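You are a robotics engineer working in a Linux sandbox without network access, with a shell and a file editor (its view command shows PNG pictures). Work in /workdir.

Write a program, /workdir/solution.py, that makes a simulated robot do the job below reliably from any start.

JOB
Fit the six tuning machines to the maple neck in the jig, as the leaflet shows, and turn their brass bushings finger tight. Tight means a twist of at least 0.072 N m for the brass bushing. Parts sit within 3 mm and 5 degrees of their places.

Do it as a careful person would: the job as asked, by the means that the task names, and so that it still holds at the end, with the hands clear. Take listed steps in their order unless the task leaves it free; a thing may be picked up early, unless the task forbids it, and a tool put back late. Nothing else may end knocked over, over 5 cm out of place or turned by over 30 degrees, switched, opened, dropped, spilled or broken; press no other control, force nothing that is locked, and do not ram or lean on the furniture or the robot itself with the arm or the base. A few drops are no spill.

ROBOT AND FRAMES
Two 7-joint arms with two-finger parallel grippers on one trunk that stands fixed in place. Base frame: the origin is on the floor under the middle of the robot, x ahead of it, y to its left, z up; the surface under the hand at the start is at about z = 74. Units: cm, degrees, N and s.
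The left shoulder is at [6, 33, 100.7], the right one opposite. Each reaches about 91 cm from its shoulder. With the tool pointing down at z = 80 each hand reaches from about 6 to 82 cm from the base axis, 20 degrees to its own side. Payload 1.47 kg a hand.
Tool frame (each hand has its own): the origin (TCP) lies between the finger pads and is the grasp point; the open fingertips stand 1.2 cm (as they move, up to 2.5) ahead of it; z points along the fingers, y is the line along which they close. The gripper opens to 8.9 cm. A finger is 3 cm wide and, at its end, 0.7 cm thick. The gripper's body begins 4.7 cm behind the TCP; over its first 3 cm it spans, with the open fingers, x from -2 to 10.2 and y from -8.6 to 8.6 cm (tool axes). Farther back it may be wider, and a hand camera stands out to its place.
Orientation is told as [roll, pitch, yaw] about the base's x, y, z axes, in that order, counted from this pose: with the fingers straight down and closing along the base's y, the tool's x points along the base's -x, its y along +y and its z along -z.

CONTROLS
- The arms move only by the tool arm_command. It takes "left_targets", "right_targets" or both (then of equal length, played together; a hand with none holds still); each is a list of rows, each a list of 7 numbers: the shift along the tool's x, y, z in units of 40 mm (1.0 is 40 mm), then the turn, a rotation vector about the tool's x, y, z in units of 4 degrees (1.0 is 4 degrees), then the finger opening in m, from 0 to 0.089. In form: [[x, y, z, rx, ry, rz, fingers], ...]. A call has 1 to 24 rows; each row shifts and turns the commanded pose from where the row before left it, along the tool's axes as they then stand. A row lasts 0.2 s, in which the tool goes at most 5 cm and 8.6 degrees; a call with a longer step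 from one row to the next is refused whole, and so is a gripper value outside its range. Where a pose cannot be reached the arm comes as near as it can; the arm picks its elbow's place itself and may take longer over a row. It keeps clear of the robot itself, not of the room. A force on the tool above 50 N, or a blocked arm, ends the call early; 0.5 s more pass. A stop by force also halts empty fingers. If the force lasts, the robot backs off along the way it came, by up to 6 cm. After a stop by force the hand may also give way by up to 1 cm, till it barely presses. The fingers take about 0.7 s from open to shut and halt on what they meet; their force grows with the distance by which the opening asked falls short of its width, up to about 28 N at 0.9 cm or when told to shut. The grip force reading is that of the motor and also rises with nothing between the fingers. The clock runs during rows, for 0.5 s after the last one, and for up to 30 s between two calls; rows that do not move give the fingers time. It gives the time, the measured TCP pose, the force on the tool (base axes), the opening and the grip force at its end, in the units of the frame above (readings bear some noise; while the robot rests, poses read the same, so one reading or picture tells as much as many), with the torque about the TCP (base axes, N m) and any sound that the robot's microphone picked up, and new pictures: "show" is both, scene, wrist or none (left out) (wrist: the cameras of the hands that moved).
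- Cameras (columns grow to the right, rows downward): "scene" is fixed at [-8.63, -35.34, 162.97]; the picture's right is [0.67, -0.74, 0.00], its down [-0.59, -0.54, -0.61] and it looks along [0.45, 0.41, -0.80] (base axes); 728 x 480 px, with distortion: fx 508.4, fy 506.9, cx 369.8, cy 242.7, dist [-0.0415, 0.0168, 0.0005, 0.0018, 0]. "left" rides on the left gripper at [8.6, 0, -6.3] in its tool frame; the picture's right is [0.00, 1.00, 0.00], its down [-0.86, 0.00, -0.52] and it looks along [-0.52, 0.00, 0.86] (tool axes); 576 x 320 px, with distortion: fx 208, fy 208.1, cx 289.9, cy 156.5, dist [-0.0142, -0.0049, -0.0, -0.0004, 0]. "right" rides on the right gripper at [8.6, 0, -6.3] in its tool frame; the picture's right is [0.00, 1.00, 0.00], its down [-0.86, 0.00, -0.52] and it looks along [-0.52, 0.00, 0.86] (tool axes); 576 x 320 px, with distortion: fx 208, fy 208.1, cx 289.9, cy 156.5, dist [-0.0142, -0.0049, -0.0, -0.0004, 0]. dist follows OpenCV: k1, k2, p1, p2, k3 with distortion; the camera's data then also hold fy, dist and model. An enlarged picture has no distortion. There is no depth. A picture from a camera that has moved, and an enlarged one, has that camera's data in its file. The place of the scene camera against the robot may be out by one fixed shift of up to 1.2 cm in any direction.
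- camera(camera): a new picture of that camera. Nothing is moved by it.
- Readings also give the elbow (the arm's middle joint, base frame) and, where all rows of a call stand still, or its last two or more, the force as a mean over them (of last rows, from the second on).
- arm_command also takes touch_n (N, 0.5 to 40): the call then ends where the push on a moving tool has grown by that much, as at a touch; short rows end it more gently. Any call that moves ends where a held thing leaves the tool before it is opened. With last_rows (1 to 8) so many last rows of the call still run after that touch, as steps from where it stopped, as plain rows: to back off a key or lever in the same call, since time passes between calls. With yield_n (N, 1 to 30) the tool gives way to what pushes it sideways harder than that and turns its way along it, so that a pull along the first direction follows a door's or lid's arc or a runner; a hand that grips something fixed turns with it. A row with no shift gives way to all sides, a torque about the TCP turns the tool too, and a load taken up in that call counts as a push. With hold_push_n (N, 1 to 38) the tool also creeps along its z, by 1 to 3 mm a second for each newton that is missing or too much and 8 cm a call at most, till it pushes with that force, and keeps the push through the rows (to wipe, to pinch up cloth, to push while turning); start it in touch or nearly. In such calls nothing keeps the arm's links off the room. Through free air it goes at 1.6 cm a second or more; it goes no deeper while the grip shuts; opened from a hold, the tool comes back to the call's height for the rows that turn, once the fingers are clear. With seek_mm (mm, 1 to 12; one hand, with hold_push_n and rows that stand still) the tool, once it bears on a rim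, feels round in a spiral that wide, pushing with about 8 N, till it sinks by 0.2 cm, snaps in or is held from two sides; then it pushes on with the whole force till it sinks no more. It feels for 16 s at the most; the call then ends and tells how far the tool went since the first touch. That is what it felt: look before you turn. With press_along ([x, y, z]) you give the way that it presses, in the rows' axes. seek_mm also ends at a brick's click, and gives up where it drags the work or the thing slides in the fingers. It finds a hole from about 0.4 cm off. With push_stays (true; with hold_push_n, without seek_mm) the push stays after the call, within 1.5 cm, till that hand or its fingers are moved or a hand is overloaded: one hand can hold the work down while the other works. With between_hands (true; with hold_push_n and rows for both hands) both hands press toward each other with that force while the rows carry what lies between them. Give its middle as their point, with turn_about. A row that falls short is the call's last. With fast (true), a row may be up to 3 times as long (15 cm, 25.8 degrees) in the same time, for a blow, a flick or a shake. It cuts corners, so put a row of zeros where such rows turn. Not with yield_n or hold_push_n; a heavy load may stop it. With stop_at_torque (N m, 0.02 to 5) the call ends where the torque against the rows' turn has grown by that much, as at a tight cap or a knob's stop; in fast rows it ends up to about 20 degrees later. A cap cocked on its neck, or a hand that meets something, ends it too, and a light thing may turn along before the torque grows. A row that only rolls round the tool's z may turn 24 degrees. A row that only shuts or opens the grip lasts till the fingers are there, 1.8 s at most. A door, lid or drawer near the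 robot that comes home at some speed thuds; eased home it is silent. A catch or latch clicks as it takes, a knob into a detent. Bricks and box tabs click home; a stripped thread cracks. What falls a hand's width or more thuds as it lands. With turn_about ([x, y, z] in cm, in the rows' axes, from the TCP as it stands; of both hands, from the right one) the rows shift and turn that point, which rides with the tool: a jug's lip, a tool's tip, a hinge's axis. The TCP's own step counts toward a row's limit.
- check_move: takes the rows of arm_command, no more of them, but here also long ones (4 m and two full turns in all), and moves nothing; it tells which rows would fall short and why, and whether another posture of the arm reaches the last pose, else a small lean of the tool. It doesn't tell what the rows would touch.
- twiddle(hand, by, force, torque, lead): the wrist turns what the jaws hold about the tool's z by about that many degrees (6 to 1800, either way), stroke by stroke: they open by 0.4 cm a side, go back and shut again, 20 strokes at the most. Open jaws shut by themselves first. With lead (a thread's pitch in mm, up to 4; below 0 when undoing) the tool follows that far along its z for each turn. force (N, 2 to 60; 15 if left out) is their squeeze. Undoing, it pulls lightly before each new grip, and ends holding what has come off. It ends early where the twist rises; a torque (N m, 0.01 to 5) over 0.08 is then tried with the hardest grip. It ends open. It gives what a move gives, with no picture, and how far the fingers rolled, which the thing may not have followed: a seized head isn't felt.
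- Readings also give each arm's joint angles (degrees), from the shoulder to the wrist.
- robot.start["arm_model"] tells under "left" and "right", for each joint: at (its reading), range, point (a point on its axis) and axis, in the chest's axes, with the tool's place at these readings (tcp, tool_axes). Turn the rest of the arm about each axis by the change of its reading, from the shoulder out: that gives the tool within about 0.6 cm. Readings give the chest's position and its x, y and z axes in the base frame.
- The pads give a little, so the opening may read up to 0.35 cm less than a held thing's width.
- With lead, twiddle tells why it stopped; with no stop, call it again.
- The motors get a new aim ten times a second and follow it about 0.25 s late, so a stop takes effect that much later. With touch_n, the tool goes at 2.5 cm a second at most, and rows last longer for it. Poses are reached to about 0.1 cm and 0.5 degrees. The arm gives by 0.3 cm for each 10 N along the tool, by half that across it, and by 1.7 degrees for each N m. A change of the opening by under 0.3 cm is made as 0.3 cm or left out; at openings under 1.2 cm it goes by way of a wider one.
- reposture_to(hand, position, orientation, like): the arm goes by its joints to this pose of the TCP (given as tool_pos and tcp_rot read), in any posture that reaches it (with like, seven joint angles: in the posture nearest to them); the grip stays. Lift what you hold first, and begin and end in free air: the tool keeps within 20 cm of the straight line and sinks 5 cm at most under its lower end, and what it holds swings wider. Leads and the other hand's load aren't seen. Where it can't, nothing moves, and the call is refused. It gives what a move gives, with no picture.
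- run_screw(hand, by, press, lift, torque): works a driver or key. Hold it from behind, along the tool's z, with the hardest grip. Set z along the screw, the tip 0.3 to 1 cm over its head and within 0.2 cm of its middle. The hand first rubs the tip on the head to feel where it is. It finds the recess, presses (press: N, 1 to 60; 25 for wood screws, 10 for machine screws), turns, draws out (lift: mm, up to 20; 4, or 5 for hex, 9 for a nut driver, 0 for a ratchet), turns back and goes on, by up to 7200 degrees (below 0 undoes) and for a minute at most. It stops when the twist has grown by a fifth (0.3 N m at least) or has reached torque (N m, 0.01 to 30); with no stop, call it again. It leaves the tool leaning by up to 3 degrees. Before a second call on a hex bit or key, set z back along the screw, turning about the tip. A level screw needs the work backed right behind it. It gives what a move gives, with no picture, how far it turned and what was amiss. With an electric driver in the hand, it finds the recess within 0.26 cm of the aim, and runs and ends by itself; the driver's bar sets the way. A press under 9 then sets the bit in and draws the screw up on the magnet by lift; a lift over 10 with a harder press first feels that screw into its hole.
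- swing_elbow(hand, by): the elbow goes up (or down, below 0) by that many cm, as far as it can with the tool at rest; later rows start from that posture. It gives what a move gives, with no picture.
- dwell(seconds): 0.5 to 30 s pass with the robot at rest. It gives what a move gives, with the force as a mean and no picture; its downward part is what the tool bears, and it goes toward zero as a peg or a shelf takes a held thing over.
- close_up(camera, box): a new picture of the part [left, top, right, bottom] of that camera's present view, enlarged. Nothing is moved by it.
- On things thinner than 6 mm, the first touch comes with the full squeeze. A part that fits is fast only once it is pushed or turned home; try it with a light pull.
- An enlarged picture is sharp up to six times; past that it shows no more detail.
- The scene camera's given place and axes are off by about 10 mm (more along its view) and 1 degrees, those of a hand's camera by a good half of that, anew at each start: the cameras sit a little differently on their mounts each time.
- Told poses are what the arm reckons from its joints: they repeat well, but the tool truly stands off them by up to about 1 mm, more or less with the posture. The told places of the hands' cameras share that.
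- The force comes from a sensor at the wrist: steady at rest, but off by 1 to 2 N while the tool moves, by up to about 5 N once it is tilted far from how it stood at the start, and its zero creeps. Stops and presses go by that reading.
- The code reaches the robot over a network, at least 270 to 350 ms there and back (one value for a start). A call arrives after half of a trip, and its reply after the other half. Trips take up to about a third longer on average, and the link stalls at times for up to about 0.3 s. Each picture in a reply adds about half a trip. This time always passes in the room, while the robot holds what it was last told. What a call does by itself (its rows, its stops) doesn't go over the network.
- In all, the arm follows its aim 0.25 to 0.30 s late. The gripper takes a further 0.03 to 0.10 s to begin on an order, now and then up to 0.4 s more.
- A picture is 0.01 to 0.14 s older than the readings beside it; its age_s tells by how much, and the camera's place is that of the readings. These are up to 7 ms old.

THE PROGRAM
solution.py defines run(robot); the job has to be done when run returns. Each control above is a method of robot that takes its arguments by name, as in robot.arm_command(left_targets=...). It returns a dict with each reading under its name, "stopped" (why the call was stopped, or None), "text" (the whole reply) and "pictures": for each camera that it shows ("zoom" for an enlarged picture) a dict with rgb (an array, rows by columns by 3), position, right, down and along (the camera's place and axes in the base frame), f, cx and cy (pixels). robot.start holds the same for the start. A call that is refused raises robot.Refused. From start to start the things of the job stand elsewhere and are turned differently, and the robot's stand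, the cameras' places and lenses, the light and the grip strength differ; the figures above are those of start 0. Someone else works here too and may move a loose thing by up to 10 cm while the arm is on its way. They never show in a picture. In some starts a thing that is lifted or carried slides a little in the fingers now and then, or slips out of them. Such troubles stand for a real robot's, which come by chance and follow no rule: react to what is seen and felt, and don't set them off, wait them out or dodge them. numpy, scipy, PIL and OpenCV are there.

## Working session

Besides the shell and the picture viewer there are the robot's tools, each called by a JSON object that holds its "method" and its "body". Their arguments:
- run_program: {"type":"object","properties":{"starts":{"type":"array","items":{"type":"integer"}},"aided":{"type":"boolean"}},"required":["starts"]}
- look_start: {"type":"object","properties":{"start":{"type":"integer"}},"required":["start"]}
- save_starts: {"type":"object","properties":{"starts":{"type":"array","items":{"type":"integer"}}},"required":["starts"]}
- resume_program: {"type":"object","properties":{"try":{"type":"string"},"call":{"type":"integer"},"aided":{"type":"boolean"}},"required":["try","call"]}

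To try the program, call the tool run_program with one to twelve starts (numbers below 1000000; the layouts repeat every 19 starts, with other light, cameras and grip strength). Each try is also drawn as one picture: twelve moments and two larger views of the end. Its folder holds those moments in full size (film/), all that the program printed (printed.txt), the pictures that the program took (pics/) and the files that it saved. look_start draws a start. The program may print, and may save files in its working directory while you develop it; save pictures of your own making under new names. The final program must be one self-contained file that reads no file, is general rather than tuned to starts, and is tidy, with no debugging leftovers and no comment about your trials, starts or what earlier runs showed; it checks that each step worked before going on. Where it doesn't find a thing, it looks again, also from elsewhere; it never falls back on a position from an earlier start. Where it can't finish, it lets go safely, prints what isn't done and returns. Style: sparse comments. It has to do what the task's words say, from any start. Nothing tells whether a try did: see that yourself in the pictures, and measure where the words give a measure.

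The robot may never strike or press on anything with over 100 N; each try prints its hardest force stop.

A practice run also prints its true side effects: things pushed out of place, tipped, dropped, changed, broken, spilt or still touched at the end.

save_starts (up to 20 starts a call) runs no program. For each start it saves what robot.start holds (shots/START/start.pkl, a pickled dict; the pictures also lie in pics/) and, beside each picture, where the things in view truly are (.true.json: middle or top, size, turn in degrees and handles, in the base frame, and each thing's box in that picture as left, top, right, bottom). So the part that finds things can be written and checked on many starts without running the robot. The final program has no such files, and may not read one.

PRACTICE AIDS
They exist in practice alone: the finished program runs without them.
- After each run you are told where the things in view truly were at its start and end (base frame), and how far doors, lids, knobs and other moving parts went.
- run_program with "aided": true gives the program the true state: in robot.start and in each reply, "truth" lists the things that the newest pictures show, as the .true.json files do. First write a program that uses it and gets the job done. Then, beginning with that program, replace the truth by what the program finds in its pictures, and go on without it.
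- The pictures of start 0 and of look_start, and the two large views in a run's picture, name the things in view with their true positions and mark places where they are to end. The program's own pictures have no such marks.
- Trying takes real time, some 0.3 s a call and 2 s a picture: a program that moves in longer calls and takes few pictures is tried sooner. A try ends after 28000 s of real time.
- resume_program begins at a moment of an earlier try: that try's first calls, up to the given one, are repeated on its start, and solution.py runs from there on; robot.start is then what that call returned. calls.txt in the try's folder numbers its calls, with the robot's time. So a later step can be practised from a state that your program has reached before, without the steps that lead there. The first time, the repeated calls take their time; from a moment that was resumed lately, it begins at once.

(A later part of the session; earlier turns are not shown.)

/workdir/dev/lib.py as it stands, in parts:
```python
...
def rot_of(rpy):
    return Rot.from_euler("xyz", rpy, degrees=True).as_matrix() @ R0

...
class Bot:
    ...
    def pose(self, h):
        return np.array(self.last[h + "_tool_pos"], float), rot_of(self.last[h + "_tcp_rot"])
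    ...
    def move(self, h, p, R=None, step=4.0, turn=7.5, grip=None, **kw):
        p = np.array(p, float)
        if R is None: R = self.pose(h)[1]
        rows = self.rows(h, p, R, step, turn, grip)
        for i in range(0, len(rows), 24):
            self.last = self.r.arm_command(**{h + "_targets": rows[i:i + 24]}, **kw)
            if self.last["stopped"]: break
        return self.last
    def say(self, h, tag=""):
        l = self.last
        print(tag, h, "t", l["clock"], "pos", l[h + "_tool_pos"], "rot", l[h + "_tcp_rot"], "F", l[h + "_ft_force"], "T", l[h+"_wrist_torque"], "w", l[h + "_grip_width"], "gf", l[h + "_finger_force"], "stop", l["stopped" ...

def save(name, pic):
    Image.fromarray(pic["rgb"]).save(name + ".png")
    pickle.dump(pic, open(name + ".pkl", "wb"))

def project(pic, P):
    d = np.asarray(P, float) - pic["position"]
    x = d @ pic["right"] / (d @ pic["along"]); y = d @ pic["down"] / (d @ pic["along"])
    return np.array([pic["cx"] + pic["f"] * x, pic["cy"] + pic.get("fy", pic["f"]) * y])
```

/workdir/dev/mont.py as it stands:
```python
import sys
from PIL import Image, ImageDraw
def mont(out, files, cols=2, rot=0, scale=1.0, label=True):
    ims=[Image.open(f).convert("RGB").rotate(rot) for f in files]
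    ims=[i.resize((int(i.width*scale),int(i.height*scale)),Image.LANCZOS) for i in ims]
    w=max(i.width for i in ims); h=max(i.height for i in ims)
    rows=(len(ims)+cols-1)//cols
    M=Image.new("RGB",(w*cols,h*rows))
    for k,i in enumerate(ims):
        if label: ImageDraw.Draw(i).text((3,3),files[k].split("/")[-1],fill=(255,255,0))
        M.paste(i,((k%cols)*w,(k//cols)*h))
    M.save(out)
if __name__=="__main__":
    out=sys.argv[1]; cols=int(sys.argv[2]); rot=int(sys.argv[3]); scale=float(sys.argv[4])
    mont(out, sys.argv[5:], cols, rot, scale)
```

```bash
cd /workdir; python3 - <<'EOF'
import pickle, json, numpy as np
for s in list(range(19,38))+[39]:
    d=pickle.load(open(f'shots/{s}/start.pkl','rb'))
    th={}
    for c in ('scene','left','right'):
        for t in json.load(open(f'shots/{s}/pics/000_{c}.true.json'))['things']:
            th[(t['name'],tuple(t['centre']))]=t
    print(s,s%19,'cam',d['pictures']['scene']['position'], 'L',d['left_tool_pos'],'R',d['right_tool_pos'], 'f', d['pictures']['left']['f'], d['pictures']['right']['f'],d['pictures']['left']['cx'])
    for n in ('maple neck','brass bushing'):
        L=[t for k,t in th.items() if k[0]==n]
        print('   ',n[:6],' '.join('(%.1f,%.1f,%.1f,%.0f%s)'%(t['centre'][0],t['centre'][1],t['centre'][2],t['yaw'],'' if t['tilt']==0 else ' T%d'%t['tilt']) for t in L))
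EOF
```

```text
19 0 cam [ -1.29  -2.74 178.83] L [43.05, 16.97, 107.45] R [41.02, -21.43, 105.83] f 208.0 208.0 289.9
    maple  (30.7,23.9,75.4,-93)
    brass  (42.7,-33.1,74.7,171) (41.7,-16.6,74.7,-98) (22.4,-4.9,74.7,-60) (42.1,-27.1,74.7,109) (23.0,13.6,74.7,94) (42.1,-20.3,74.7,-83)
20 1 cam [ 10.54 -97.98 119.22] L [44.34, 29.79, 100.96] R [37.84, -10.06, 107.0] f 208.0 208.0 289.9
    maple  (38.6,40.4,75.4,-87)
    brass  (45.5,24.2,74.7,-14 T180) (73.8,-14.1,74.7,145) (48.5,-2.0,74.7,24) (66.0,-7.8,74.7,111) (34.2,-18.9,74.7,17) (46.9,-17.1,74.7,-85)
21 2 cam [ -3.08 -26.65 166.71] L [41.87, 19.7, 106.41] R [35.79, -15.85, 109.11] f 208.0 208.0 289.9
    maple  (36.6,26.5,75.4,-94)
    brass  (30.4,-24.1,74.7,126) (37.4,-5.5,75.7,-46) (26.9,14.8,74.7,-63) (38.7,-21.5,74.7,-87) (26.0,9.5,74.7,-59) (44.1,-25.7,74.7,-63)
22 3 cam [  16.59 -107.51  127.87] L [41.3, 20.96, 109.57] R [36.56, -14.13, 108.56] f 208.0 208.0 289.9
    maple  (52.6,40.3,75.4,85)
    brass  (50.8,1.6,74.7,15) (55.5,-23.0,74.6,-14 T71) (42.9,-24.7,74.7,61) (44.8,-5.9,74.7,-124) (57.8,-14.2,74.7,95) (57.7,-18.3,74.7,-127)
23 4 cam [ 19.04  21.65 181.17] L [44.63, 12.18, 101.29] R [36.25, -15.01, 108.89] f 208.0 208.0 289.9
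    maple  (41.9,26.7,75.4,-93)
    brass  (37.6,-14.9,74.7,-112) (58.2,-17.0,74.7,155) (51.8,-13.7,74.7,-123) (50.9,12.7,74.7,80) (37.4,-6.5,74.7,40) (72.1,-18.0,74.7,-172)
24 5 cam [  0.99  30.7  214.69] L [43.82, 14.98, 101.95] R [43.23, -16.47, 101.67] f 208.0 208.0 289.9
    maple  (33.4,26.3,75.4,-85)
    brass  (59.0,-25.8,74.7,73) (38.7,-23.4,74.7,5) (42.6,-19.8,74.7,-178) (30.3,-22.2,74.7,42) (52.9,-5.9,74.7,167) (30.3,-9.0,75.7,97)
25 6 cam [  4.11 -61.73 152.67] L [45.59, 7.98, 101.6] R [45.37, -39.86, 109.09] f 208.0 208.0 289.9
    maple  (31.6,26.6,75.4,80)
    brass  (57.5,-22.7,74.7,27) (32.7,-7.6,74.7,-35) (53.6,-24.4,74.7,-117) (42.0,-25.2,74.7,55) (26.3,-24.0,75.7,-108) (28.5,-12.8,74.7,82)
26 7 cam [  3.57 -60.34 123.91] L [37.91, 26.43, 109.5] R [38.03, -9.39, 107.98] f 208.0 208.0 289.9
    maple  (31.5,42.8,75.4,88)
    brass  (49.8,3.3,74.7,-178) (38.8,-20.8,74.7,108) (46.2,-16.7,74.7,-77) (28.4,-15.4,74.7,99) (53.2,3.5,74.7,-147) (40.6,23.5,74.7,156)
27 8 cam [ -3.8   57.48 212.91] L [41.54, 20.38, 104.9] R [37.07, -12.62, 110.48] f 208.0 208.0 289.9
    maple  (32.6,39.8,75.4,-85)
    brass  (44.7,-14.0,74.7,69) (50.7,-10.2,74.7,-156) (43.4,-4.1,74.7,2) (40.1,7.5,74.7,33) (48.4,-17.0,74.7,-97) (53.9,-5.1,74.7,69)
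28 9 cam [-11.83 -25.42 158.77] L [38.21, 26.07, 106.22] R [43.39, -15.99, 101.22] f 208.0 208.0 289.9
    maple  (27.6,31.8,75.4,-92)
    brass  (36.2,30.1,74.7,-81) (66.4,-1.9,74.7,-155) (56.1,-9.7,74.7,85) (52.1,-13.5,74.7,-47) (36.2,0.4,74.7,124) (42.8,-8.5,74.7,107)
29 10 cam [ -1.68 -73.32 110.81] L [38.49, 6.92, 106.38] R [43.53, -25.23, 106.38] f 208.0 208.0 289.9
    maple  (38.5,19.6,75.4,-90)
    brass  (31.4,-22.5,74.7,124) (47.1,-17.8,74.7,87) (64.3,-14.0,74.7,135) (51.6,-32.5,74.7,119) (31.3,3.2,74.7,77) (49.3,-12.9,74.7,-47)
30 11 cam [ 10.4  -83.28 108.61] L [37.62, 10.83, 108.4] R [42.1, -19.21, 103.51] f 208.0 208.0 289.9
    maple  (35.4,29.3,75.4,-100)
    brass  (45.8,-14.2,74.7,-90) (58.7,-22.2,74.7,-170) (28.5,-10.0,74.7,163) (40.7,-22.7,74.7,1) (35.3,-4.5,74.7,-99) (41.5,-18.1,74.7,-43)
31 12 cam [ 18.26 -80.57 117.54] L [38.7, 6.09, 110.86] R [47.54, -27.46, 103.1] f 208.0 208.0 289.9
    maple  (43.0,22.9,75.4,-85)
    brass  (68.4,-24.3,74.7,20) (54.4,-40.2,74.7,92) (42.1,-10.7,74.7,132) (38.1,-10.7,74.7,-6) (70.6,-16.5,74.7,-80) (67.9,-30.4,74.7,33)
32 13 cam [ -6.86  72.18 141.15] L [42.96, 17.23, 106.89] R [42.45, -18.39, 106.2] f 208.0 208.0 289.9
    maple  (40.9,30.5,75.4,-97)
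    brass  (52.7,-17.4,74.7,-42) (56.8,-6.8,74.7,-174) (44.8,-2.5,74.7,-54) (38.6,-31.0,74.7,-138) (62.7,-8.7,74.7,115) (37.6,-25.2,74.7,104)
33 14 cam [ 10.38 -68.16 109.88] L [42.91, 17.42, 101.82] R [43.75, -15.1, 101.59] f 208.0 208.0 289.9
    maple  (36.2,36.2,75.4,-90)
    brass  (51.3,-15.2,74.7,-6) (59.4,-4.3,74.7,51) (49.8,-0.1,74.7,131) (57.9,-12.4,74.7,36) (55.9,-8.4,74.7,-109) (55.9,-24.0,74.7,-130)
34 15 cam [ -0.54 -30.18 162.56] L [42.88, 17.33, 100.63] R [41.73, -19.96, 105.49] f 208.0 208.0 289.9
    maple  (34.2,29.9,75.4,-90)
    brass  (41.3,-22.9,74.7,-70) (44.2,-28.9,74.7,145) (53.8,-6.9,74.7,-13) (30.2,-19.6,75.7,-105) (33.4,-15.3,75.7,-25) (45.5,-6.6,74.7,-160)
35 16 cam [ -6.04 -79.73 109.53] L [44.61, 12.32, 102.66] R [39.88, -23.44, 104.46] f 208.0 208.0 289.9
    maple  (33.8,19.1,75.4,-90)
    brass  (50.1,-10.2,74.7,138) (52.4,-29.1,74.7,54) (26.7,-2.7,74.7,-118) (32.6,-27.2,75.7,-95) (40.2,15.3,74.7,-88) (43.4,-14.2,74.7,50)
36 17 cam [ 23.65 -78.41 120.56] L [42.92, 17.37, 101.23] R [42.57, -18.28, 105.1] f 208.0 208.0 289.9
    maple  (37.0,29.2,75.4,-93)
    brass  (46.1,13.1,74.7,-106) (51.1,-14.9,74.7,52) (32.8,-4.6,74.7,69 T180) (36.8,-24.1,74.7,-101) (63.5,-18.2,74.7,-24) (34.3,-14.7,75.7,110)
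37 18 cam [ 17.79 -83.35 107.87] L [38.27, 8.63, 110.52] R [40.36, -22.66, 106.08] f 208.0 208.0 289.9
    maple  (35.5,22.3,75.4,81)
    brass  (39.2,-30.6,74.7,82) (47.7,-22.7,74.7,-176) (40.2,-12.0,74.7,-92) (35.9,-25.6,74.7,-25) (32.3,-12.1,75.7,169) (62.0,-17.5,74.7,-117)
39 1 cam [  7.75 -59.18 117.43] L [47.5, 28.86, 103.24] R [45.19, -9.85, 103.8] f 208.0 208.0 289.9
    maple  (38.5,40.4,75.4,-87)
    brass  (45.5,24.2,74.7,-14 T180) (73.8,-14.1,74.7,145) (48.5,-2.0,74.7,24) (66.0,-7.8,74.7,111) (34.2,-18.9,74.7,17) (46.9,-17.1,74.7,-85)
```

```bash
cd /workdir && cat > dev/e2.py <<'EOF'
CAM = np.array([8.6, 0, -6.3]); ALONG = np.array([-0.5188, 0, 0.8549])
def run(robot):
    b = Bot(robot)
    def shot(h, name, P=None, z=None):
        if P is None:
            r = robot.camera(camera=h); pic = r["pictures"][h]
        else:
            p, R = b.pose(h)
            fake = dict(position=p + R @ CAM, right=R[:, 1], down=R @ np.array([-0.8549, 0, -0.5188]), along=R @ ALONG, f=208, cx=289.9, cy=156.5)
            u, v = project(fake, P)
            w, hh = 288 / z, 160 / z
            u = np.clip(u, w, 576 - w); v = np.clip(v, hh, 320 - hh)
            r = robot.close_up(camera=h, box=[int(u - w), int(v - hh), int(u + w), int(v + hh)]); pic = r["pictures"]["zoom"]
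        pic = dict(pic); pic["tool"] = b.pose(h); pic["joints"] = b.last[h + "_joint angles"]
        save(name, pic)
    def view(h, P, dist, yaw, pitch):
        R = rot_of([0, pitch, yaw])
        b.move(h, np.array(P) - R @ (CAM + ALONG * dist), R); b.say(h)
    b.move("left", [35, 45, 110], rot_of([0, 0, 0]))
    J = [45.5, 0, 76.5]
    view("right", J, 26, 0, 0); shot("right", "j0"); shot("right", "j0z", J, 2.5)
    view("right", J, 20, 0, 20); shot("right", "j1"); shot("right", "j1z", J, 2)
    view("right", J, 20, 45, 0); shot("right", "j2"); shot("right", "j2z", J, 2)
    view("right", J, 20, 90, 0); shot("right", "j3"); shot("right", "j3z", J, 2)
    view("right", J, 20, 90, 25); shot("right", "j4"); shot("right", "j4z", J, 2)
    view("right", J, 20, -60, 0); shot("right", "j5"); shot("right", "j5z", J, 2)
    N = [29.5, 1.5, 75.5]
    view("right", N, 20, 0, 0); shot("right", "n0z", N, 2)
    view("right", N, 20, 90, 20); shot("right", "n1z", N, 2)
    view("right", N, 20, 90, -20); shot("right", "n2z", N, 2)
    T = [54.3, -31.7, 75.5]
    b.move("right", [40, -20, 92], rot_of([0, 0, 0]))
    for i, (yaw, pitch) in enumerate([(-34, 0), (-34, -30), (11, 0), (56, 30), (56, 0), (56, -30), (100, 0), (146, -20)]):
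        view("right", T, 18, yaw, pitch); shot("right", "t%d" % i, T, 4)
    B = [42.7, -33.1, 74.7]
    for i, (yaw, pitch) in enumerate([(90, 0), (90, -40), (0, -40), (0, 0), (0, 30)]):
        view("right", B, 17, yaw, pitch); shot("right", "b%d" % i, B, 6)
    P = [28.5, -16, 75]
    view("right", P, 20, 0, 0); shot("right", "p0", P, 2.5)
    view("right", P, 20, 60, -20); shot("right", "p1", P, 2.5)
    p, R = b.pose("right")
    for w in (0.04, 0.018, 0.0):
        b.last = robot.arm_command(right_targets=[[0, 0, 0, 0, 0, 0, w]]); b.say("right"); shot("right", "g%d" % (w * 1000))
EOF
cat dev/lib.py dev/e2.py > solution.py
```

```text
(no output)
```

{"method": "run_program", "body": {"starts": [0], "aided": true}}

```text
start 0: the program ran to its end; ended at 84 s after 62 calls; force stops 0; side effects: none; picture: runs/005_start0/film.png
truly, at the start (base frame, cm): maple neck middle [30.7, 23.9, 75.4], turned -93.0 degrees; tuning machine middle [38.6, -10.4, 75.9], turned 80.0 degrees; tuning machine middle [23.8, -32.4, 75.9], turned 95.0 degrees; tuning machine middle [66.8, -18.4, 75.9], turned 140.0 degrees; tuning machine middle [54.3, -31.7, 75.9], turned -34.0 degrees; tuning machine middle [57.4, -8.9, 75.9], turned 169.0 degrees; tuning machine middle [50.5, -15.1, 75.9], turned 114.0 degrees; brass bushing middle [42.7, -33.1, 74.7], turned 171.0 degrees; brass bushing middle [41.7, -16.6, 74.7], turned -98.0 degrees; brass bushing middle [22.4, -4.9, 74.7], turned -60.0 degrees; brass bushing middle [42.1, -27.1, 74.7], turned 109.0 degrees; brass bushing middle [23.0, 13.6, 74.7], turned 94.0 degrees; brass bushing middle [42.1, -20.3, 74.7], turned -83.0 degrees; leaflet middle [63.5, 23.2, 87.3], turned -88.0 degrees; small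 peg board middle [28.5, -16.0, 74.9], turned -90.0 degrees
truly, at the end (base frame, cm): maple neck middle [30.7, 23.9, 75.4], turned -93.0 degrees; tuning machine middle [38.6, -10.4, 75.9], turned 80.0 degrees; tuning machine middle [23.8, -32.4, 75.9], turned 95.0 degrees; tuning machine middle [66.8, -18.4, 75.9], turned 140.0 degrees; tuning machine middle [54.3, -31.7, 75.9], turned -34.0 degrees; tuning machine middle [57.4, -8.9, 75.9], turned 169.0 degrees; tuning machine middle [50.5, -15.1, 75.9], turned 114.0 degrees; brass bushing middle [42.7, -33.1, 74.7], turned 171.0 degrees; brass bushing middle [41.7, -16.6, 74.7], turned -98.0 degrees; brass bushing middle [22.4, -4.9, 74.7], turned -60.0 degrees; brass bushing middle [42.1, -27.1, 74.7], turned 109.0 degrees; brass bushing middle [23.0, 13.6, 74.7], turned 94.0 degrees; brass bushing middle [42.1, -20.3, 74.7], turned -83.0 degrees; small peg board middle [28.5, -16.0, 74.9], turned -90.0 degrees; leaflet middle [63.5, 23.2, 87.3], turned -88.0 degrees
03, -0.01, 0.02] w 8.88 gf 0.1 stop None
 right t 34.9 pos [29.46, -3.82, 85.11] rot [-0.3, -20.0, 90.0] F [-0.1, -0.4, 0.1] T [0.05, -0.01, -0.02] w 8.88 gf 0.0 stop None
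 right t 40.7 pos [53.77, -31.32, 84.62] rot [-0.2, -0.1, -33.9] F [-0.2, -0.6, 0.0] T [0.08, -0.04, 0.0] w 8.88 gf 0.1 stop None
 right t 42.9 pos [49.93, -28.78, 83.09] rot [0.3, -29.9, -34.3] F [-0.3, -0.4, 0.2] T [0.04, -0.03, 0.03] w 8.88 gf 0.0 stop None
 right t 46.0 pos [53.58, -31.74, 84.6] rot [-0.2, 0.2, 11.2] F [-0.4, -0.7, -0.4] T [0.09, -0.07, 0.01] w 8.88 gf 0.1 stop None
 right t 49.1 pos [56.02, -29.09, 83.8] rot [-2.1, 24.8, 47.1] F [-0.3, -0.4, 0.1] T [0.08, -0.06, 0.04] w 8.88 gf 0.0 stop None
 right t 50.7 pos [55.89, -29.22, 83.88] rot [-2.0, 23.7, 47.5] F [-0.9, -0.3, 0.0] T [0.03, -0.13, 0.05] w 8.88 gf 0.0 stop None
 right t 52.6 pos [54.95, -30.08, 83.74] rot [-1.3, 15.6, 48.2] F [-0.3, -0.4, 0.0] T [0.05, -0.05, 0.02] w 8.88 gf 0.2 stop None
 right t 54.2 pos [54.91, -30.17, 83.73] rot [-1.2, 15.6, 48.2] F [-0.5, -0.3, 0.1] T [0.04, -0.08, 0.02] w 8.88 gf 0.1 stop None
 right t 55.9 pos [54.91, -30.17, 83.73] rot [-1.2, 15.6, 48.2] F [-0.1, -0.3, 0.1] T [0.05, -0.02, 0.01] w 8.88 gf 0.1 stop None
 right t 57.5 pos [54.91, -30.17, 83.73] rot [-1.2, 15.6, 48.2] F [-0.4, -0.3, 0.0] T [0.05, -0.07, 0.02] w 8.88 gf 0.0 stop None
 right t 59.2 pos [54.91, -30.17, 83.73] rot [-1.2, 15.6, 48.2] F [-0.5, -0.4, 0.2] T [0.06, -0.09, 0.02] w 8.88 gf 0.1 stop None
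 right t 64.5 pos [37.5, -33.18, 80.89] rot [0.1, -39.7, 0.8] F [-0.2, -1.0, 0.0] T [0.08, -0.03, 0.07] w 8.88 gf 0.0 stop None
 right t 66.7 pos [39.27, -33.07, 81.46] rot [-0.2, -25.9, 0.3] F [-0.4, -0.3, -0.2] T [0.02, -0.06, 0.01] w 8.88 gf 0.0 stop None
 right t 71.0 pos [46.58, -33.07, 82.01] rot [0.1, 29.9, 0.4] F [-0.4, -0.5, 0.3] T [0.07, -0.08, -0.03] w 8.88 gf 0.1 stop None
 right t 73.9 pos [26.72, -16.02, 85.81] rot [-0.1, 0.2, -0.2] F [0.0, -0.7, 0.2] T [0.1, -0.01, 0.0] w 8.88 gf 0.1 stop None
 right t 77.2 pos [26.27, -18.55, 85.1] rot [2.9, -11.1, 32.6] F [-0.3, -0.4, 0.2] T [0.05, -0.04, -0.01] w 8.88 gf 0.0 stop None
 right t 79.2 pos [26.3, -18.54, 85.11] rot [2.8, -11.1, 32.6] F [-0.4, -0.6, 0.2] T [0.08, -0.05, 0.0] w 4.0 gf 0.0 stop None
 right t 81.3 pos [26.3, -18.54, 85.11] rot [2.8, -11.1, 32.6] F [-0.5, -0.5, 0.4] T [0.06, -0.07, -0.01] w 1.79 gf 0.0 stop None
 right t 83.1 pos [26.3, -18.54, 85.11] rot [2.8, -11.1, 32.6] F [-0.3, -0.5, 0.5] T [0.06, -0.03, 0.0] w 0.0 gf 21.5 stop None
```

```bash
cd /workdir; ls runs
```

```text
002_start1
003_start0
005_start0
```

```bash
cd /workdir/runs/005_start0; cut -c1-100 printed.txt | head -12; python3 ../../dev/mont.py /tmp/a.png 3 0 1 j0z.png j1z.png j2z.png j3z.png j4z.png j5z.png n0z.png n1z.png n2z.png j0.png g18.png g0.png; python3 ../../dev/mont.py /tmp/b.png 3 0 1 t0.png t1.png t2.png t3.png b2.png b3.png b4.png p0.png p1.png
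```

```text
 right t 5.1 pos [40.64, -0.08, 92.34] rot [-0.3, 0.0, -0.1] F [0.3, -0.5, -0.2] T [0.08, 0.04, -0.0
 right t 7.9 pos [47.54, 0.09, 87.26] rot [0.2, 20.2, 0.2] F [0.0, -0.5, -0.2] T [0.06, 0.0, -0.02] 
 right t 11.4 pos [44.22, -1.32, 87.27] rot [-0.3, -0.3, 45.2] F [0.1, -0.5, -0.2] T [0.07, 0.01, 0.
 right t 15.4 pos [45.04, -1.62, 87.24] rot [0.2, -0.1, 81.7] F [-0.2, -0.2, 0.0] T [0.03, -0.03, 0.
 right t 18.4 pos [45.1, -1.33, 87.32] rot [0.1, 1.3, 81.7] F [0.1, -0.2, 0.1] T [0.04, 0.03, 0.01] 
 right t 24.3 pos [44.63, 1.6, 87.25] rot [-0.1, -0.3, -60.1] F [-0.3, -0.7, 0.0] T [0.11, -0.05, 0.
 right t 28.1 pos [27.73, 1.35, 86.37] rot [0.1, -0.4, 0.2] F [-0.1, 0.1, 0.2] T [-0.01, -0.01, -0.0
 right t 32.1 pos [29.52, 3.56, 86.16] rot [0.6, 20.0, 90.5] F [-0.1, -0.2, 0.1] T [0.03, -0.01, 0.0
 right t 34.9 pos [29.46, -3.82, 85.11] rot [-0.3, -20.0, 90.0] F [-0.1, -0.4, 0.1] T [0.05, -0.01, 
 right t 40.7 pos [53.77, -31.32, 84.62] rot [-0.2, -0.1, -33.9] F [-0.2, -0.6, 0.0] T [0.08, -0.04,
 right t 42.9 pos [49.93, -28.78, 83.09] rot [0.3, -29.9, -34.3] F [-0.3, -0.4, 0.2] T [0.04, -0.03,
 right t 46.0 pos [53.58, -31.74, 84.6] rot [-0.2, 0.2, 11.2] F [-0.4, -0.7, -0.4] T [0.09, -0.07, 0
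```

View /tmp/a.png

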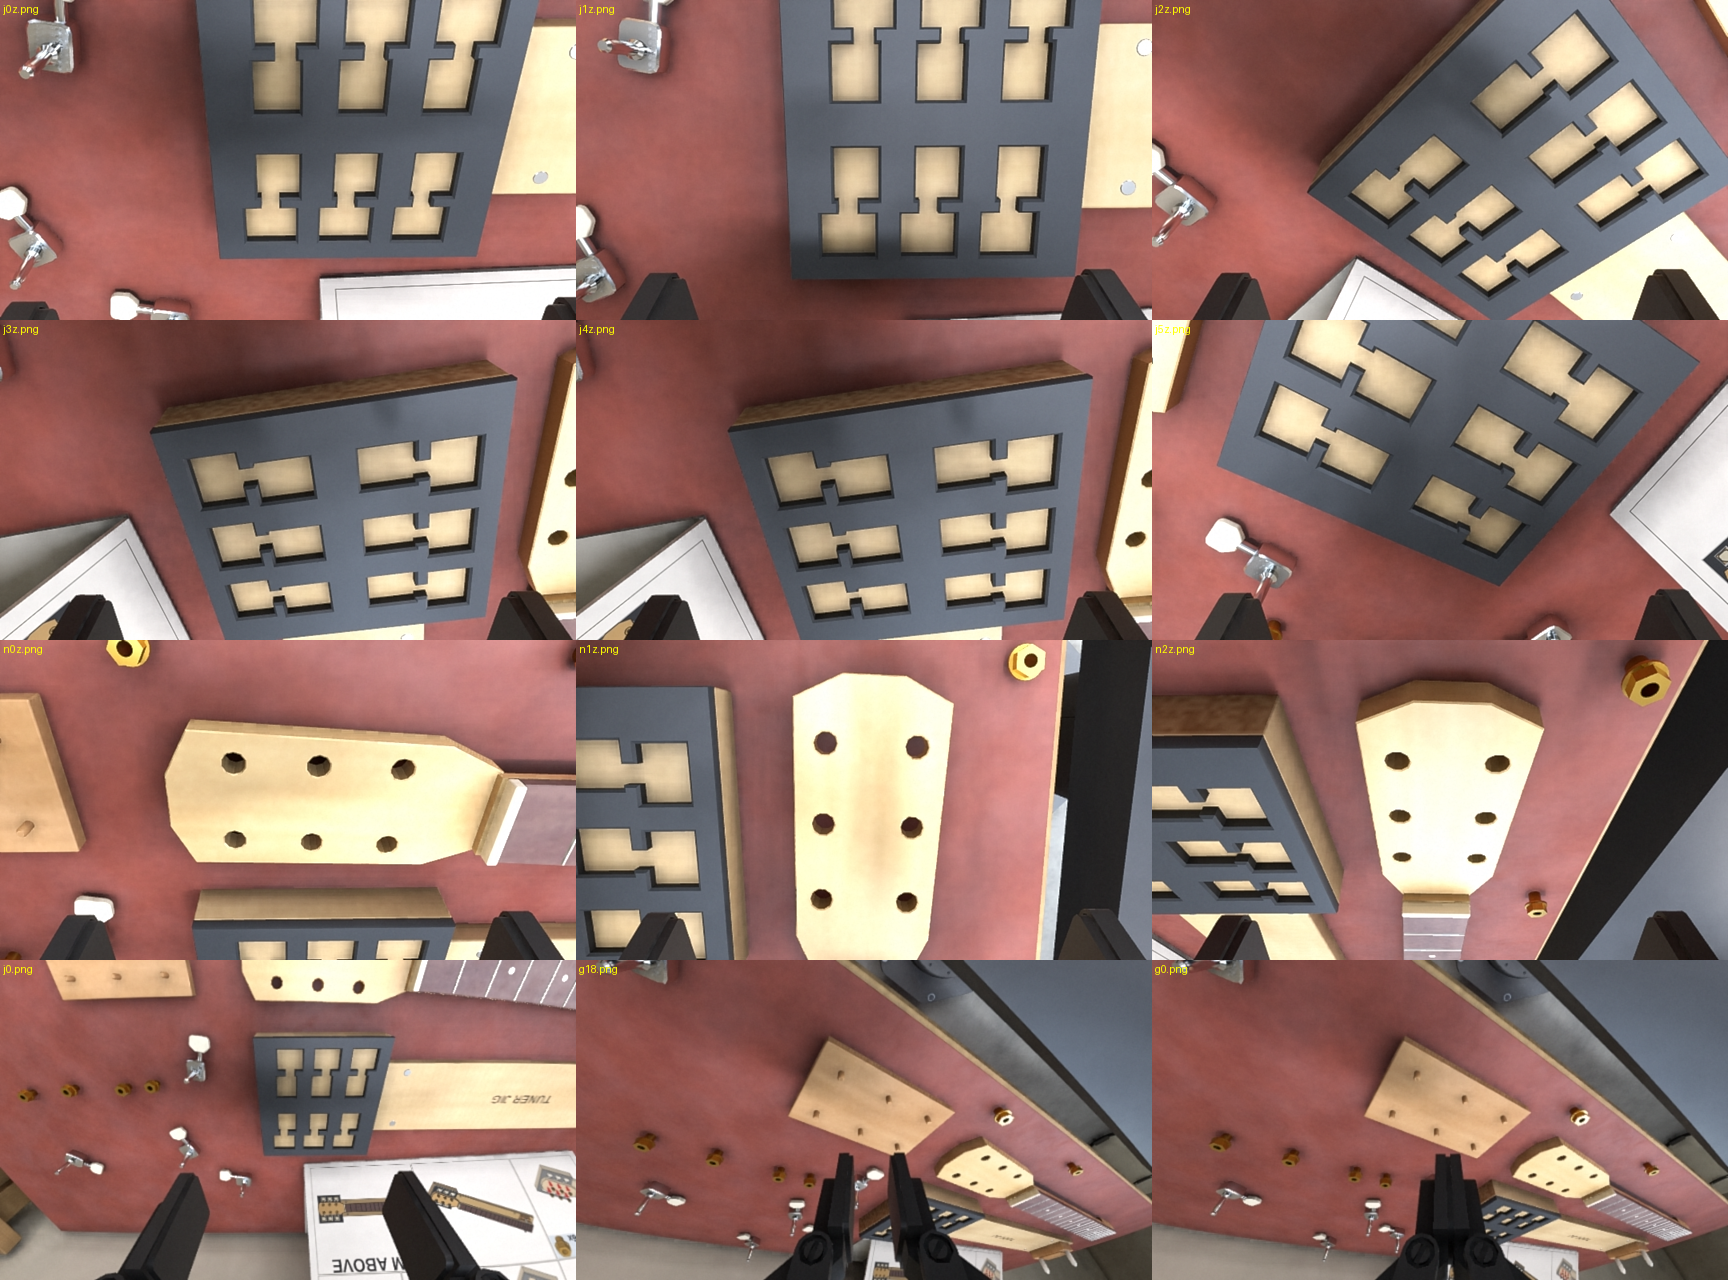

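View /tmp/b.png

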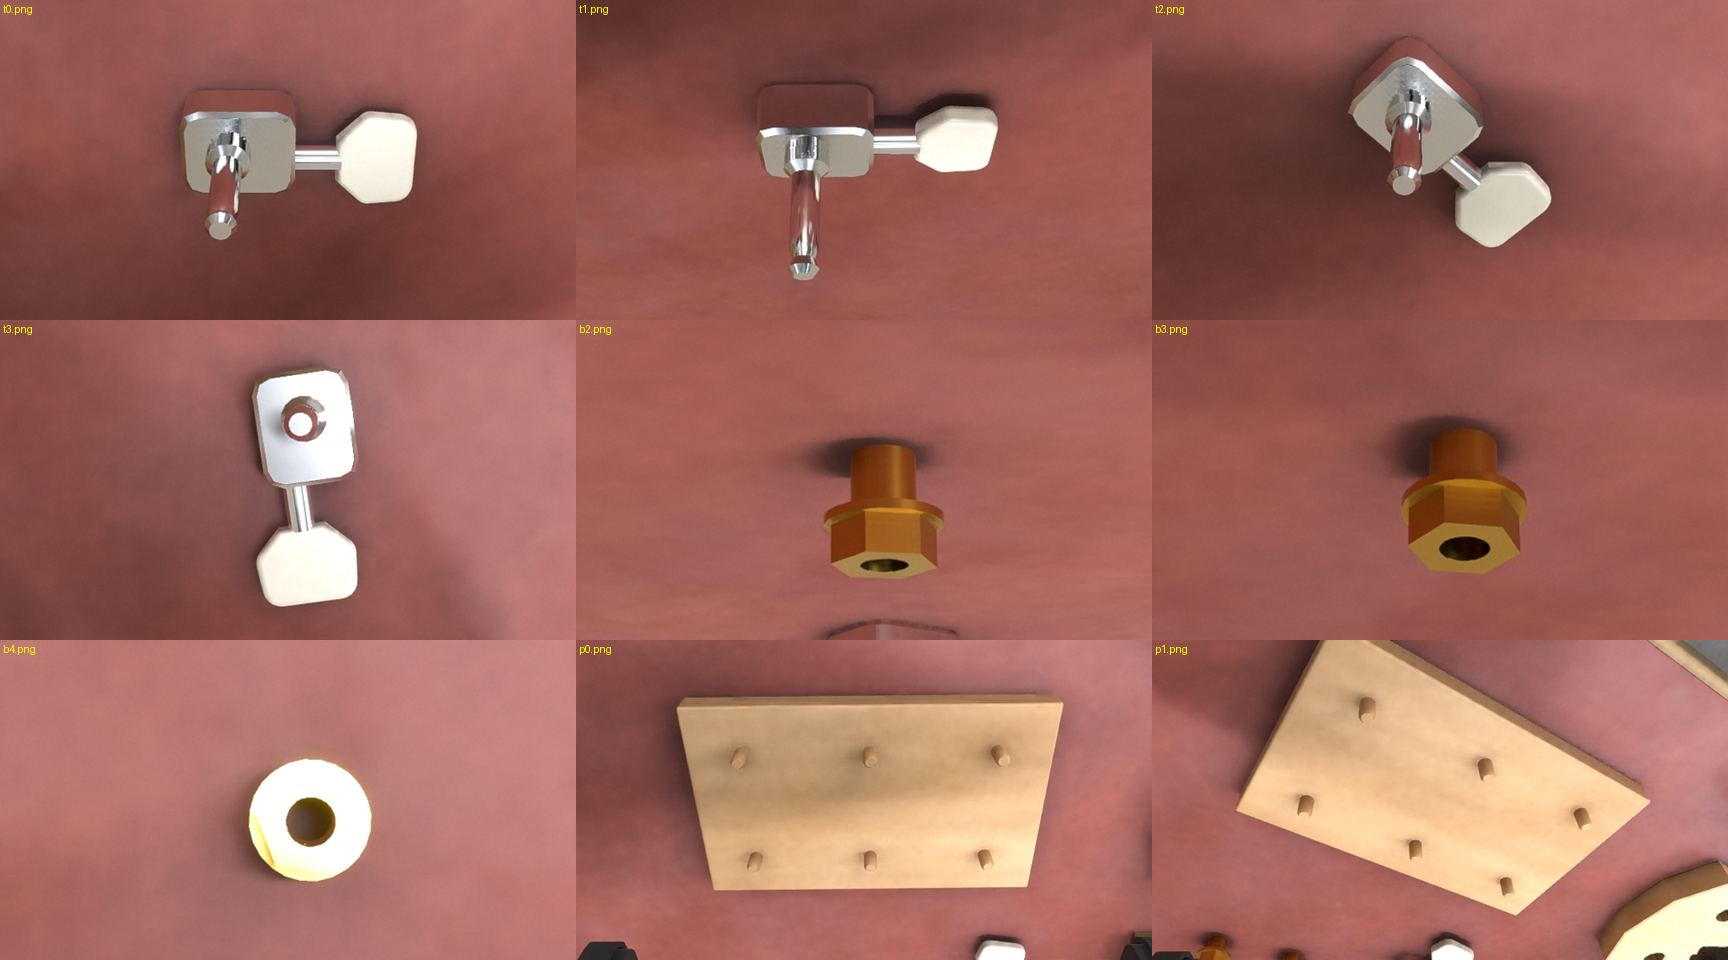

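```bash
cd /workdir && cat > dev/vis.py <<'EOF'
import numpy as np, cv2, pickle
from scipy.spatial.transform import Rotation as Rot
from scipy.optimize import least_squares
from scipy import ndimage as ndi
def load(p): return pickle.load(open(p,'rb'))
def campose(pic, m=np.zeros(6)):
    A=np.stack([pic['right'],pic['down'],pic['along']],1)
    u,_,vt=np.linalg.svd(A); A=u@vt
    return pic['position']+A@m[:3], A@Rot.from_rotvec(m[3:6],degrees=True).as_matrix()
def proj(pic,P,m=np.zeros(6)):
    c,A=campose(pic,m); d=(np.asarray(P,float)-c)@A
    x=d[...,0]/d[...,2]; y=d[...,1]/d[...,2]
    if 'dist' in pic:
        k1,k2,p1,p2,k3=pic['dist']; r2=x*x+y*y; s=1+k1*r2+k2*r2*r2+k3*r2**3
        x,y=x*s+2*p1*x*y+p2*(r2+2*x*x), y*s+p1*(r2+2*y*y)+2*p2*x*y
    fs=1+(m[6] if len(m)>6 else 0)
    return np.stack([pic['cx']+fs*pic['f']*x,pic['cy']+fs*pic.get('fy',pic['f'])*y],-1)
def ray(pic,uv,m=np.zeros(6)):
    c,A=campose(pic,m); uv=np.asarray(uv,float); fs=1+(m[6] if len(m)>6 else 0)
    d=np.stack([(uv[...,0]-pic['cx'])/pic['f']/fs,(uv[...,1]-pic['cy'])/pic.get('fy',pic['f'])/fs,np.ones(uv.shape[:-1])],-1)@A.T
    return c,d
def onplane(pic,uv,z,m=np.zeros(6)):
    c,d=ray(pic,uv,m); return c+d*((z-c[2])/d[...,2])[...,None]
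def rectify(pic,o,ex,ey,w,h,res,m=np.zeros(6)):
    u=(np.arange(int(w/res))+0.5)*res-w/2; v=h/2-(np.arange(int(h/res))+0.5)*res
    P=np.asarray(o,float)+u[None,:,None]*np.asarray(ex,float)+v[:,None,None]*np.asarray(ey,float)
    q=proj(pic,P,m).astype(np.float32)
    return cv2.remap(pic['rgb'],q[...,0],q[...,1],cv2.INTER_CUBIC)
def grid(im,w,h,res,step=0.5):
    im=im.copy(); ov=im.copy()
    for k in range(-100,100):
        x=int(round((k*step+w/2)/res-0.5)); y=int(round((h/2-k*step)/res-0.5))
        col=(0,255,0) if k==0 else ((0,255,255) if k%2==0 else (0,120,255))
        cv2.line(ov,(x,0),(x,im.shape[0]),col,1); cv2.line(ov,(0,y),(im.shape[1],y),col,1)
    return cv2.addWeighted(im,0.65,ov,0.35,0)
def wr(p,im): cv2.imwrite(p,im[...,::-1])
EOF
cat > dev/m1.py <<'EOF'
from vis import *
D='/workdir/runs/005_start0/'
for n in ['j0z','j1z','j2z','j3z','j5z']:
    pic=load(D+n+'.pkl'); im=pic['rgb'].astype(np.float32)
    print(n,pic['f'],pic['cx'],pic['cy'],pic['position'])
    mask=((im[...,0]-im[...,2])>12).astype(np.uint8)
    cs,_=cv2.findContours(mask,cv2.RETR_LIST,cv2.CHAIN_APPROX_NONE)
    for c in cs:
        a=cv2.contourArea(c)
        if 1500<a<12000:
            P=onplane(pic,c[:,0].astype(float),76.5)[:,:2].astype(np.float32)
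            print('   ',int(a),np.round(P.min(0),2),np.round(P.max(0),2))
pic=load(D+'j1z.pkl')
wr('/tmp/a.png',grid(rectify(pic,[45.5,0,76.5],[0,-1,0],[1,0,0],16,18,0.018),16,18,0.018))
EOF
cd dev; python3 m1.py
```

```text
j0z 516.6 284.9 161.1 [ 3.195e+01 -4.000e-02  9.873e+01]
    3318 [45.02 -2.24] [50.27  0.64]
    3262 [44.97  1.73] [50.27  4.6 ]
    3187 [44.91  5.75] [50.2   8.54]
    1531 [ 38.05 -11.33] [40.63 -9.42]
    5012 [37.47  6.39] [42.55  9.18]
    5169 [37.47  2.4 ] [42.55  5.24]
    5213 [37.46 -1.57] [42.55  1.28]
j1z 411.3 291.5 160.9 [4.159e+01 8.000e-02 9.626e+01]
    4526 [44.78 -2.2 ] [50.22  0.67]
    4396 [44.73  5.84] [50.23  8.64]
    4506 [44.73  1.83] [50.22  4.67]
    4244 [38.    6.48] [42.47  9.25]
    4437 [38.01  2.45] [42.52  5.29]
    4537 [38.01 -1.58] [42.52  1.31]
j2z 411.1 287.3 160.9 [38.07 -7.39 93.66]
    2264 [44.56  6.16] [50.06  8.78]
    11839 [36.19 11.15] [50.81 20.83]
    2857 [44.6  2.1] [50.08  4.81]
    3447 [36.68  6.8 ] [42.28  9.36]
    3635 [44.63 -1.97] [50.09  0.83]
    4530 [36.7   2.74] [42.3   5.41]
    5944 [36.72 -1.3 ] [42.3   1.44]
    8862 [32.7  -0.57] [35.5   9.54]
j3z 411.2 293.5 162.9 [ 43.79 -10.14  93.61]
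    2135 [44.27  6.21] [49.91  8.75]
    2247 [36.46  6.8 ] [42.08  9.32]
    2919 [44.29  2.13] [49.92  4.75]
    2660 [54.1   0.93] [64.19  6.92]
    3085 [36.48  2.74] [42.08  5.35]
    4074 [44.31 -1.94] [49.91  0.75]
    4376 [36.49 -1.32] [42.1   1.39]
j5z 411.3 289.5 160.9 [40.28  9.1  93.61]
    1740 [ 36.43 -11.1 ] [41.15 -7.77]
    3190 [44.98 -2.52] [50.45  0.14]
    4508 [44.96  1.45] [50.43  4.24]
    4956 [37.06 -1.93] [42.71  0.78]
    6424 [44.94  5.43] [50.43  8.32]
    6307 [37.04  2.07] [42.69  4.89]
```

View /tmp/a.png

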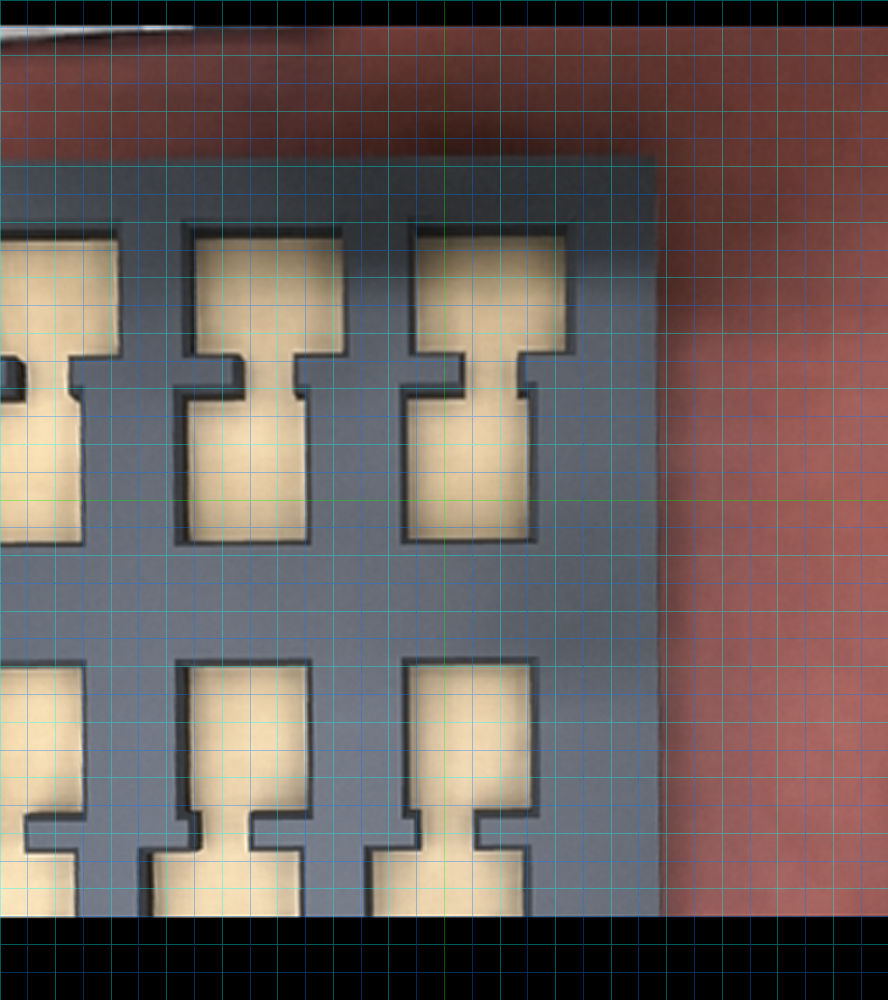

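```bash
cd /workdir/dev && cat > m2.py <<'EOF'
from vis import *
D='/workdir/runs/005_start0/'
pics=[load(D+n+'.pkl') for n in ['j0z','j1z','j2z','j3z','j5z']]
names='x y yaw zf a0 a1 a2 a3 b c0 c1 k0 k1 pitch h off W L0 L1 zt'.split()
p0=dict(x=43.5,y=3.5,yaw=0,zf=76.2,a0=1.1,a1=3.7,a2=4.4,a3=6.7,b=1.1,c0=-0.85,c1=0.05,k0=-1.75,k1=0.95,pitch=4,h=0.3,off=0,W=8,L0=-7.2,L1=7.2,zt=76.5)
def segs(p):
    S=[]
    poly=np.array([[p['a0'],-p['b']],[p['a1'],-p['b']],[p['a1'],p['c0']],[p['a2'],p['c0']],[p['a2'],p['k0']],[p['a3'],p['k0']],[p['a3'],p['k1']],[p['a2'],p['k1']],[p['a2'],p['c1']],[p['a1'],p['c1']],[p['a1'],p['b']],[p['a0'],p['b']]])
    for s in (1,-1):
        for k in (-1,0,1):
            q=s*poly+[0,k*p['pitch']]
            for i in range(12): S.append((q[i],q[(i+1)%12],0,[4,1,1,1,4,4,1,1,1,1,4,4][i] if i not in (7,9) else 1))
    o=np.array([[-p['W'],p['L0']],[p['W'],p['L0']],[p['W'],p['L1']],[-p['W'],p['L1']]])
    for i in range(4): S.append((o[i],o[(i+1)%4],1,15))
    return S
def pts(p,cam):
    c,s=np.cos(np.radians(p['yaw'])),np.sin(np.radians(p['yaw'])); R=np.array([[c,-s],[s,c]])
    P=[];N=[];K=[]
    for a,b,kind,n in segs(p):
        t=(b-a)/np.linalg.norm(b-a); nin=R@np.array([-t[1],t[0]])
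        for f in (np.linspace(0.25,0.75,n) if n>1 else [0.5]):
            P.append(R@(a+(b-a)*f)+[p['x'],p['y']]); N.append(nin); K.append(kind)
    return np.array(P),np.array(N),np.array(K)
def model(p,pic,m,face=None):
    c,_=campose(pic,m); P,N,K=pts(p,c)
    d=((c[:2]-P)*N).sum(1)/(c[2]-p['zf'])
    if face is None: face=d
    z=np.where(K==1,p['zt'],np.where(face>0,p['zf'],p['zf']+p['h']))
    P=P-N*np.where((K==0)&(face<=0),p['off'],0)[:,None]
    return np.c_[P,z],np.c_[N,0*z],K,d
m=np.zeros(7); p=dict(p0)
for it,rad in enumerate([14,12,9,6,4,3,2,2,2]):
    obs=[]
    for pic in pics:
        im=pic['rgb'].astype(np.float32); ch=ndi.gaussian_filter(im[...,0],0.6)
        P,N,K,d=model(p,pic,m)
        q=proj(pic,P,m); T=np.c_[N[:,1],-N[:,0],0*N[:,0]]
        t=proj(pic,P+0.01*T,m)-q; t/=np.linalg.norm(t,axis=1)[:,None]; n=np.c_[-t[:,1],t[:,0]]
        n*=np.sign(((proj(pic,P+0.01*N,m)-q)*n).sum(1))[:,None]
        s=np.arange(-rad,rad+0.01,0.25); xy=q[:,None]+n[:,None]*s[None,:,None]
        pr=ndi.map_coordinates(ch,[xy[...,1],xy[...,0]],order=3,mode='nearest')
        g=np.gradient(pr,axis=1)*np.where(K==1,-1,1)[:,None]
        j=g.argmax(1); ok=(g.max(1)>2)&(j>0)&(j<len(s)-1)&(q[:,0]>5)&(q[:,0]<570)&(q[:,1]>5)&(q[:,1]<315)
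        ok&=np.where(K==1,d>0,(d>0.0)|(d<-0.1))
        j=np.clip(j,1,len(s)-2); r=np.arange(len(j)); dj=0.5*(g[r,j-1]-g[r,j+1])/(g[r,j-1]-2*g[r,j]+g[r,j+1]-1e-9)
        obs.append((q+n*(s[j]+0.25*dj)[:,None],n,ok,d))
    free=names[:4] if it<3 else names
    def res(x):
        pp=dict(p); pp.update(zip(free,x[7:])); out=[]
        for pic,(e,n,ok,d) in zip(pics,obs):
            P=model(pp,pic,x[:7],d)[0]; out.append((((proj(pic,P,x[:7])-e)*n).sum(1))[ok])
        return np.concatenate(out+[x[:3]/0.5,x[3:6]/0.6,[x[6]/0.003]])
    r=least_squares(res,np.r_[m,[p[k] for k in free]],loss='soft_l1',f_scale=0.5)
    m=r.x[:7]; p.update(zip(free,r.x[7:]))
    print(it,len(r.fun),np.median(abs(r.fun)).round(3),m.round(3),{k:round(float(v),3) for k,v in p.items()} if it in(2,8) else '')
np.save('m_right0.npy',m)
i=0
for pic,(e,n,ok,d) in zip(pics,obs):
    print(np.median(abs(r.fun[i:i+ok.sum()])),ok.sum()); i+=ok.sum()
EOF
python3 m2.py
```

```text
0 870 0.906 [-6.23e-01 -4.83e-01  7.60e-02 -2.40e-01  1.03e+00 -1.80e-01 -1.00e-03] 
1 908 0.852 [-0.638 -0.465  0.059 -0.182  1.04  -0.164 -0.   ] 
2 908 0.847 [-0.637 -0.466  0.059 -0.182  1.039 -0.162 -0.   ] {'x': 43.354, 'y': 3.296, 'yaw': 0.818, 'zf': 76.167, 'a0': 1.1, 'a1': 3.7, 'a2': 4.4, 'a3': 6.7, 'b': 1.1, 'c0': -0.85, 'c1': 0.05, 'k0': -1.75, 'k1': 0.95, 'pitch': 4.0, 'h': 0.3, 'off': 0.0, 'W': 8.0, 'L0': -7.2, 'L1': 7.2, 'zt': 76.5}
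3 908 0.166 [-0.424 -0.216  0.839 -0.12   0.515  0.126  0.   ] 
4 898 0.164 [-0.423 -0.217  0.84  -0.121  0.513  0.12   0.   ] 
5 898 0.164 [-0.423 -0.217  0.841 -0.121  0.513  0.12   0.   ] 
6 897 0.164 [-0.423 -0.216  0.842 -0.12   0.513  0.117  0.   ] 
7 897 0.164 [-0.423 -0.216  0.842 -0.12   0.513  0.117  0.   ] 
8 897 0.164 [-0.423 -0.216  0.842 -0.12   0.513  0.117  0.   ] {'x': 43.507, 'y': 3.126, 'yaw': 0.431, 'zf': 76.495, 'a0': 1.057, 'a1': 3.531, 'a2': 4.204, 'a3': 6.323, 'b': 1.036, 'c0': -0.838, 'c1': 0.041, 'k0': -1.684, 'k1': 0.887, 'pitch': 3.787, 'h': 0.48, 'off': 0.015, 'W': 7.47, 'L0': -6.986, 'L1': 6.761, 'zt': 77.003}
0.11953864056667343 181
0.11172961809532769 170
0.1913178210216546 197
0.26156646428077623 185
0.14419922448624015 157
```

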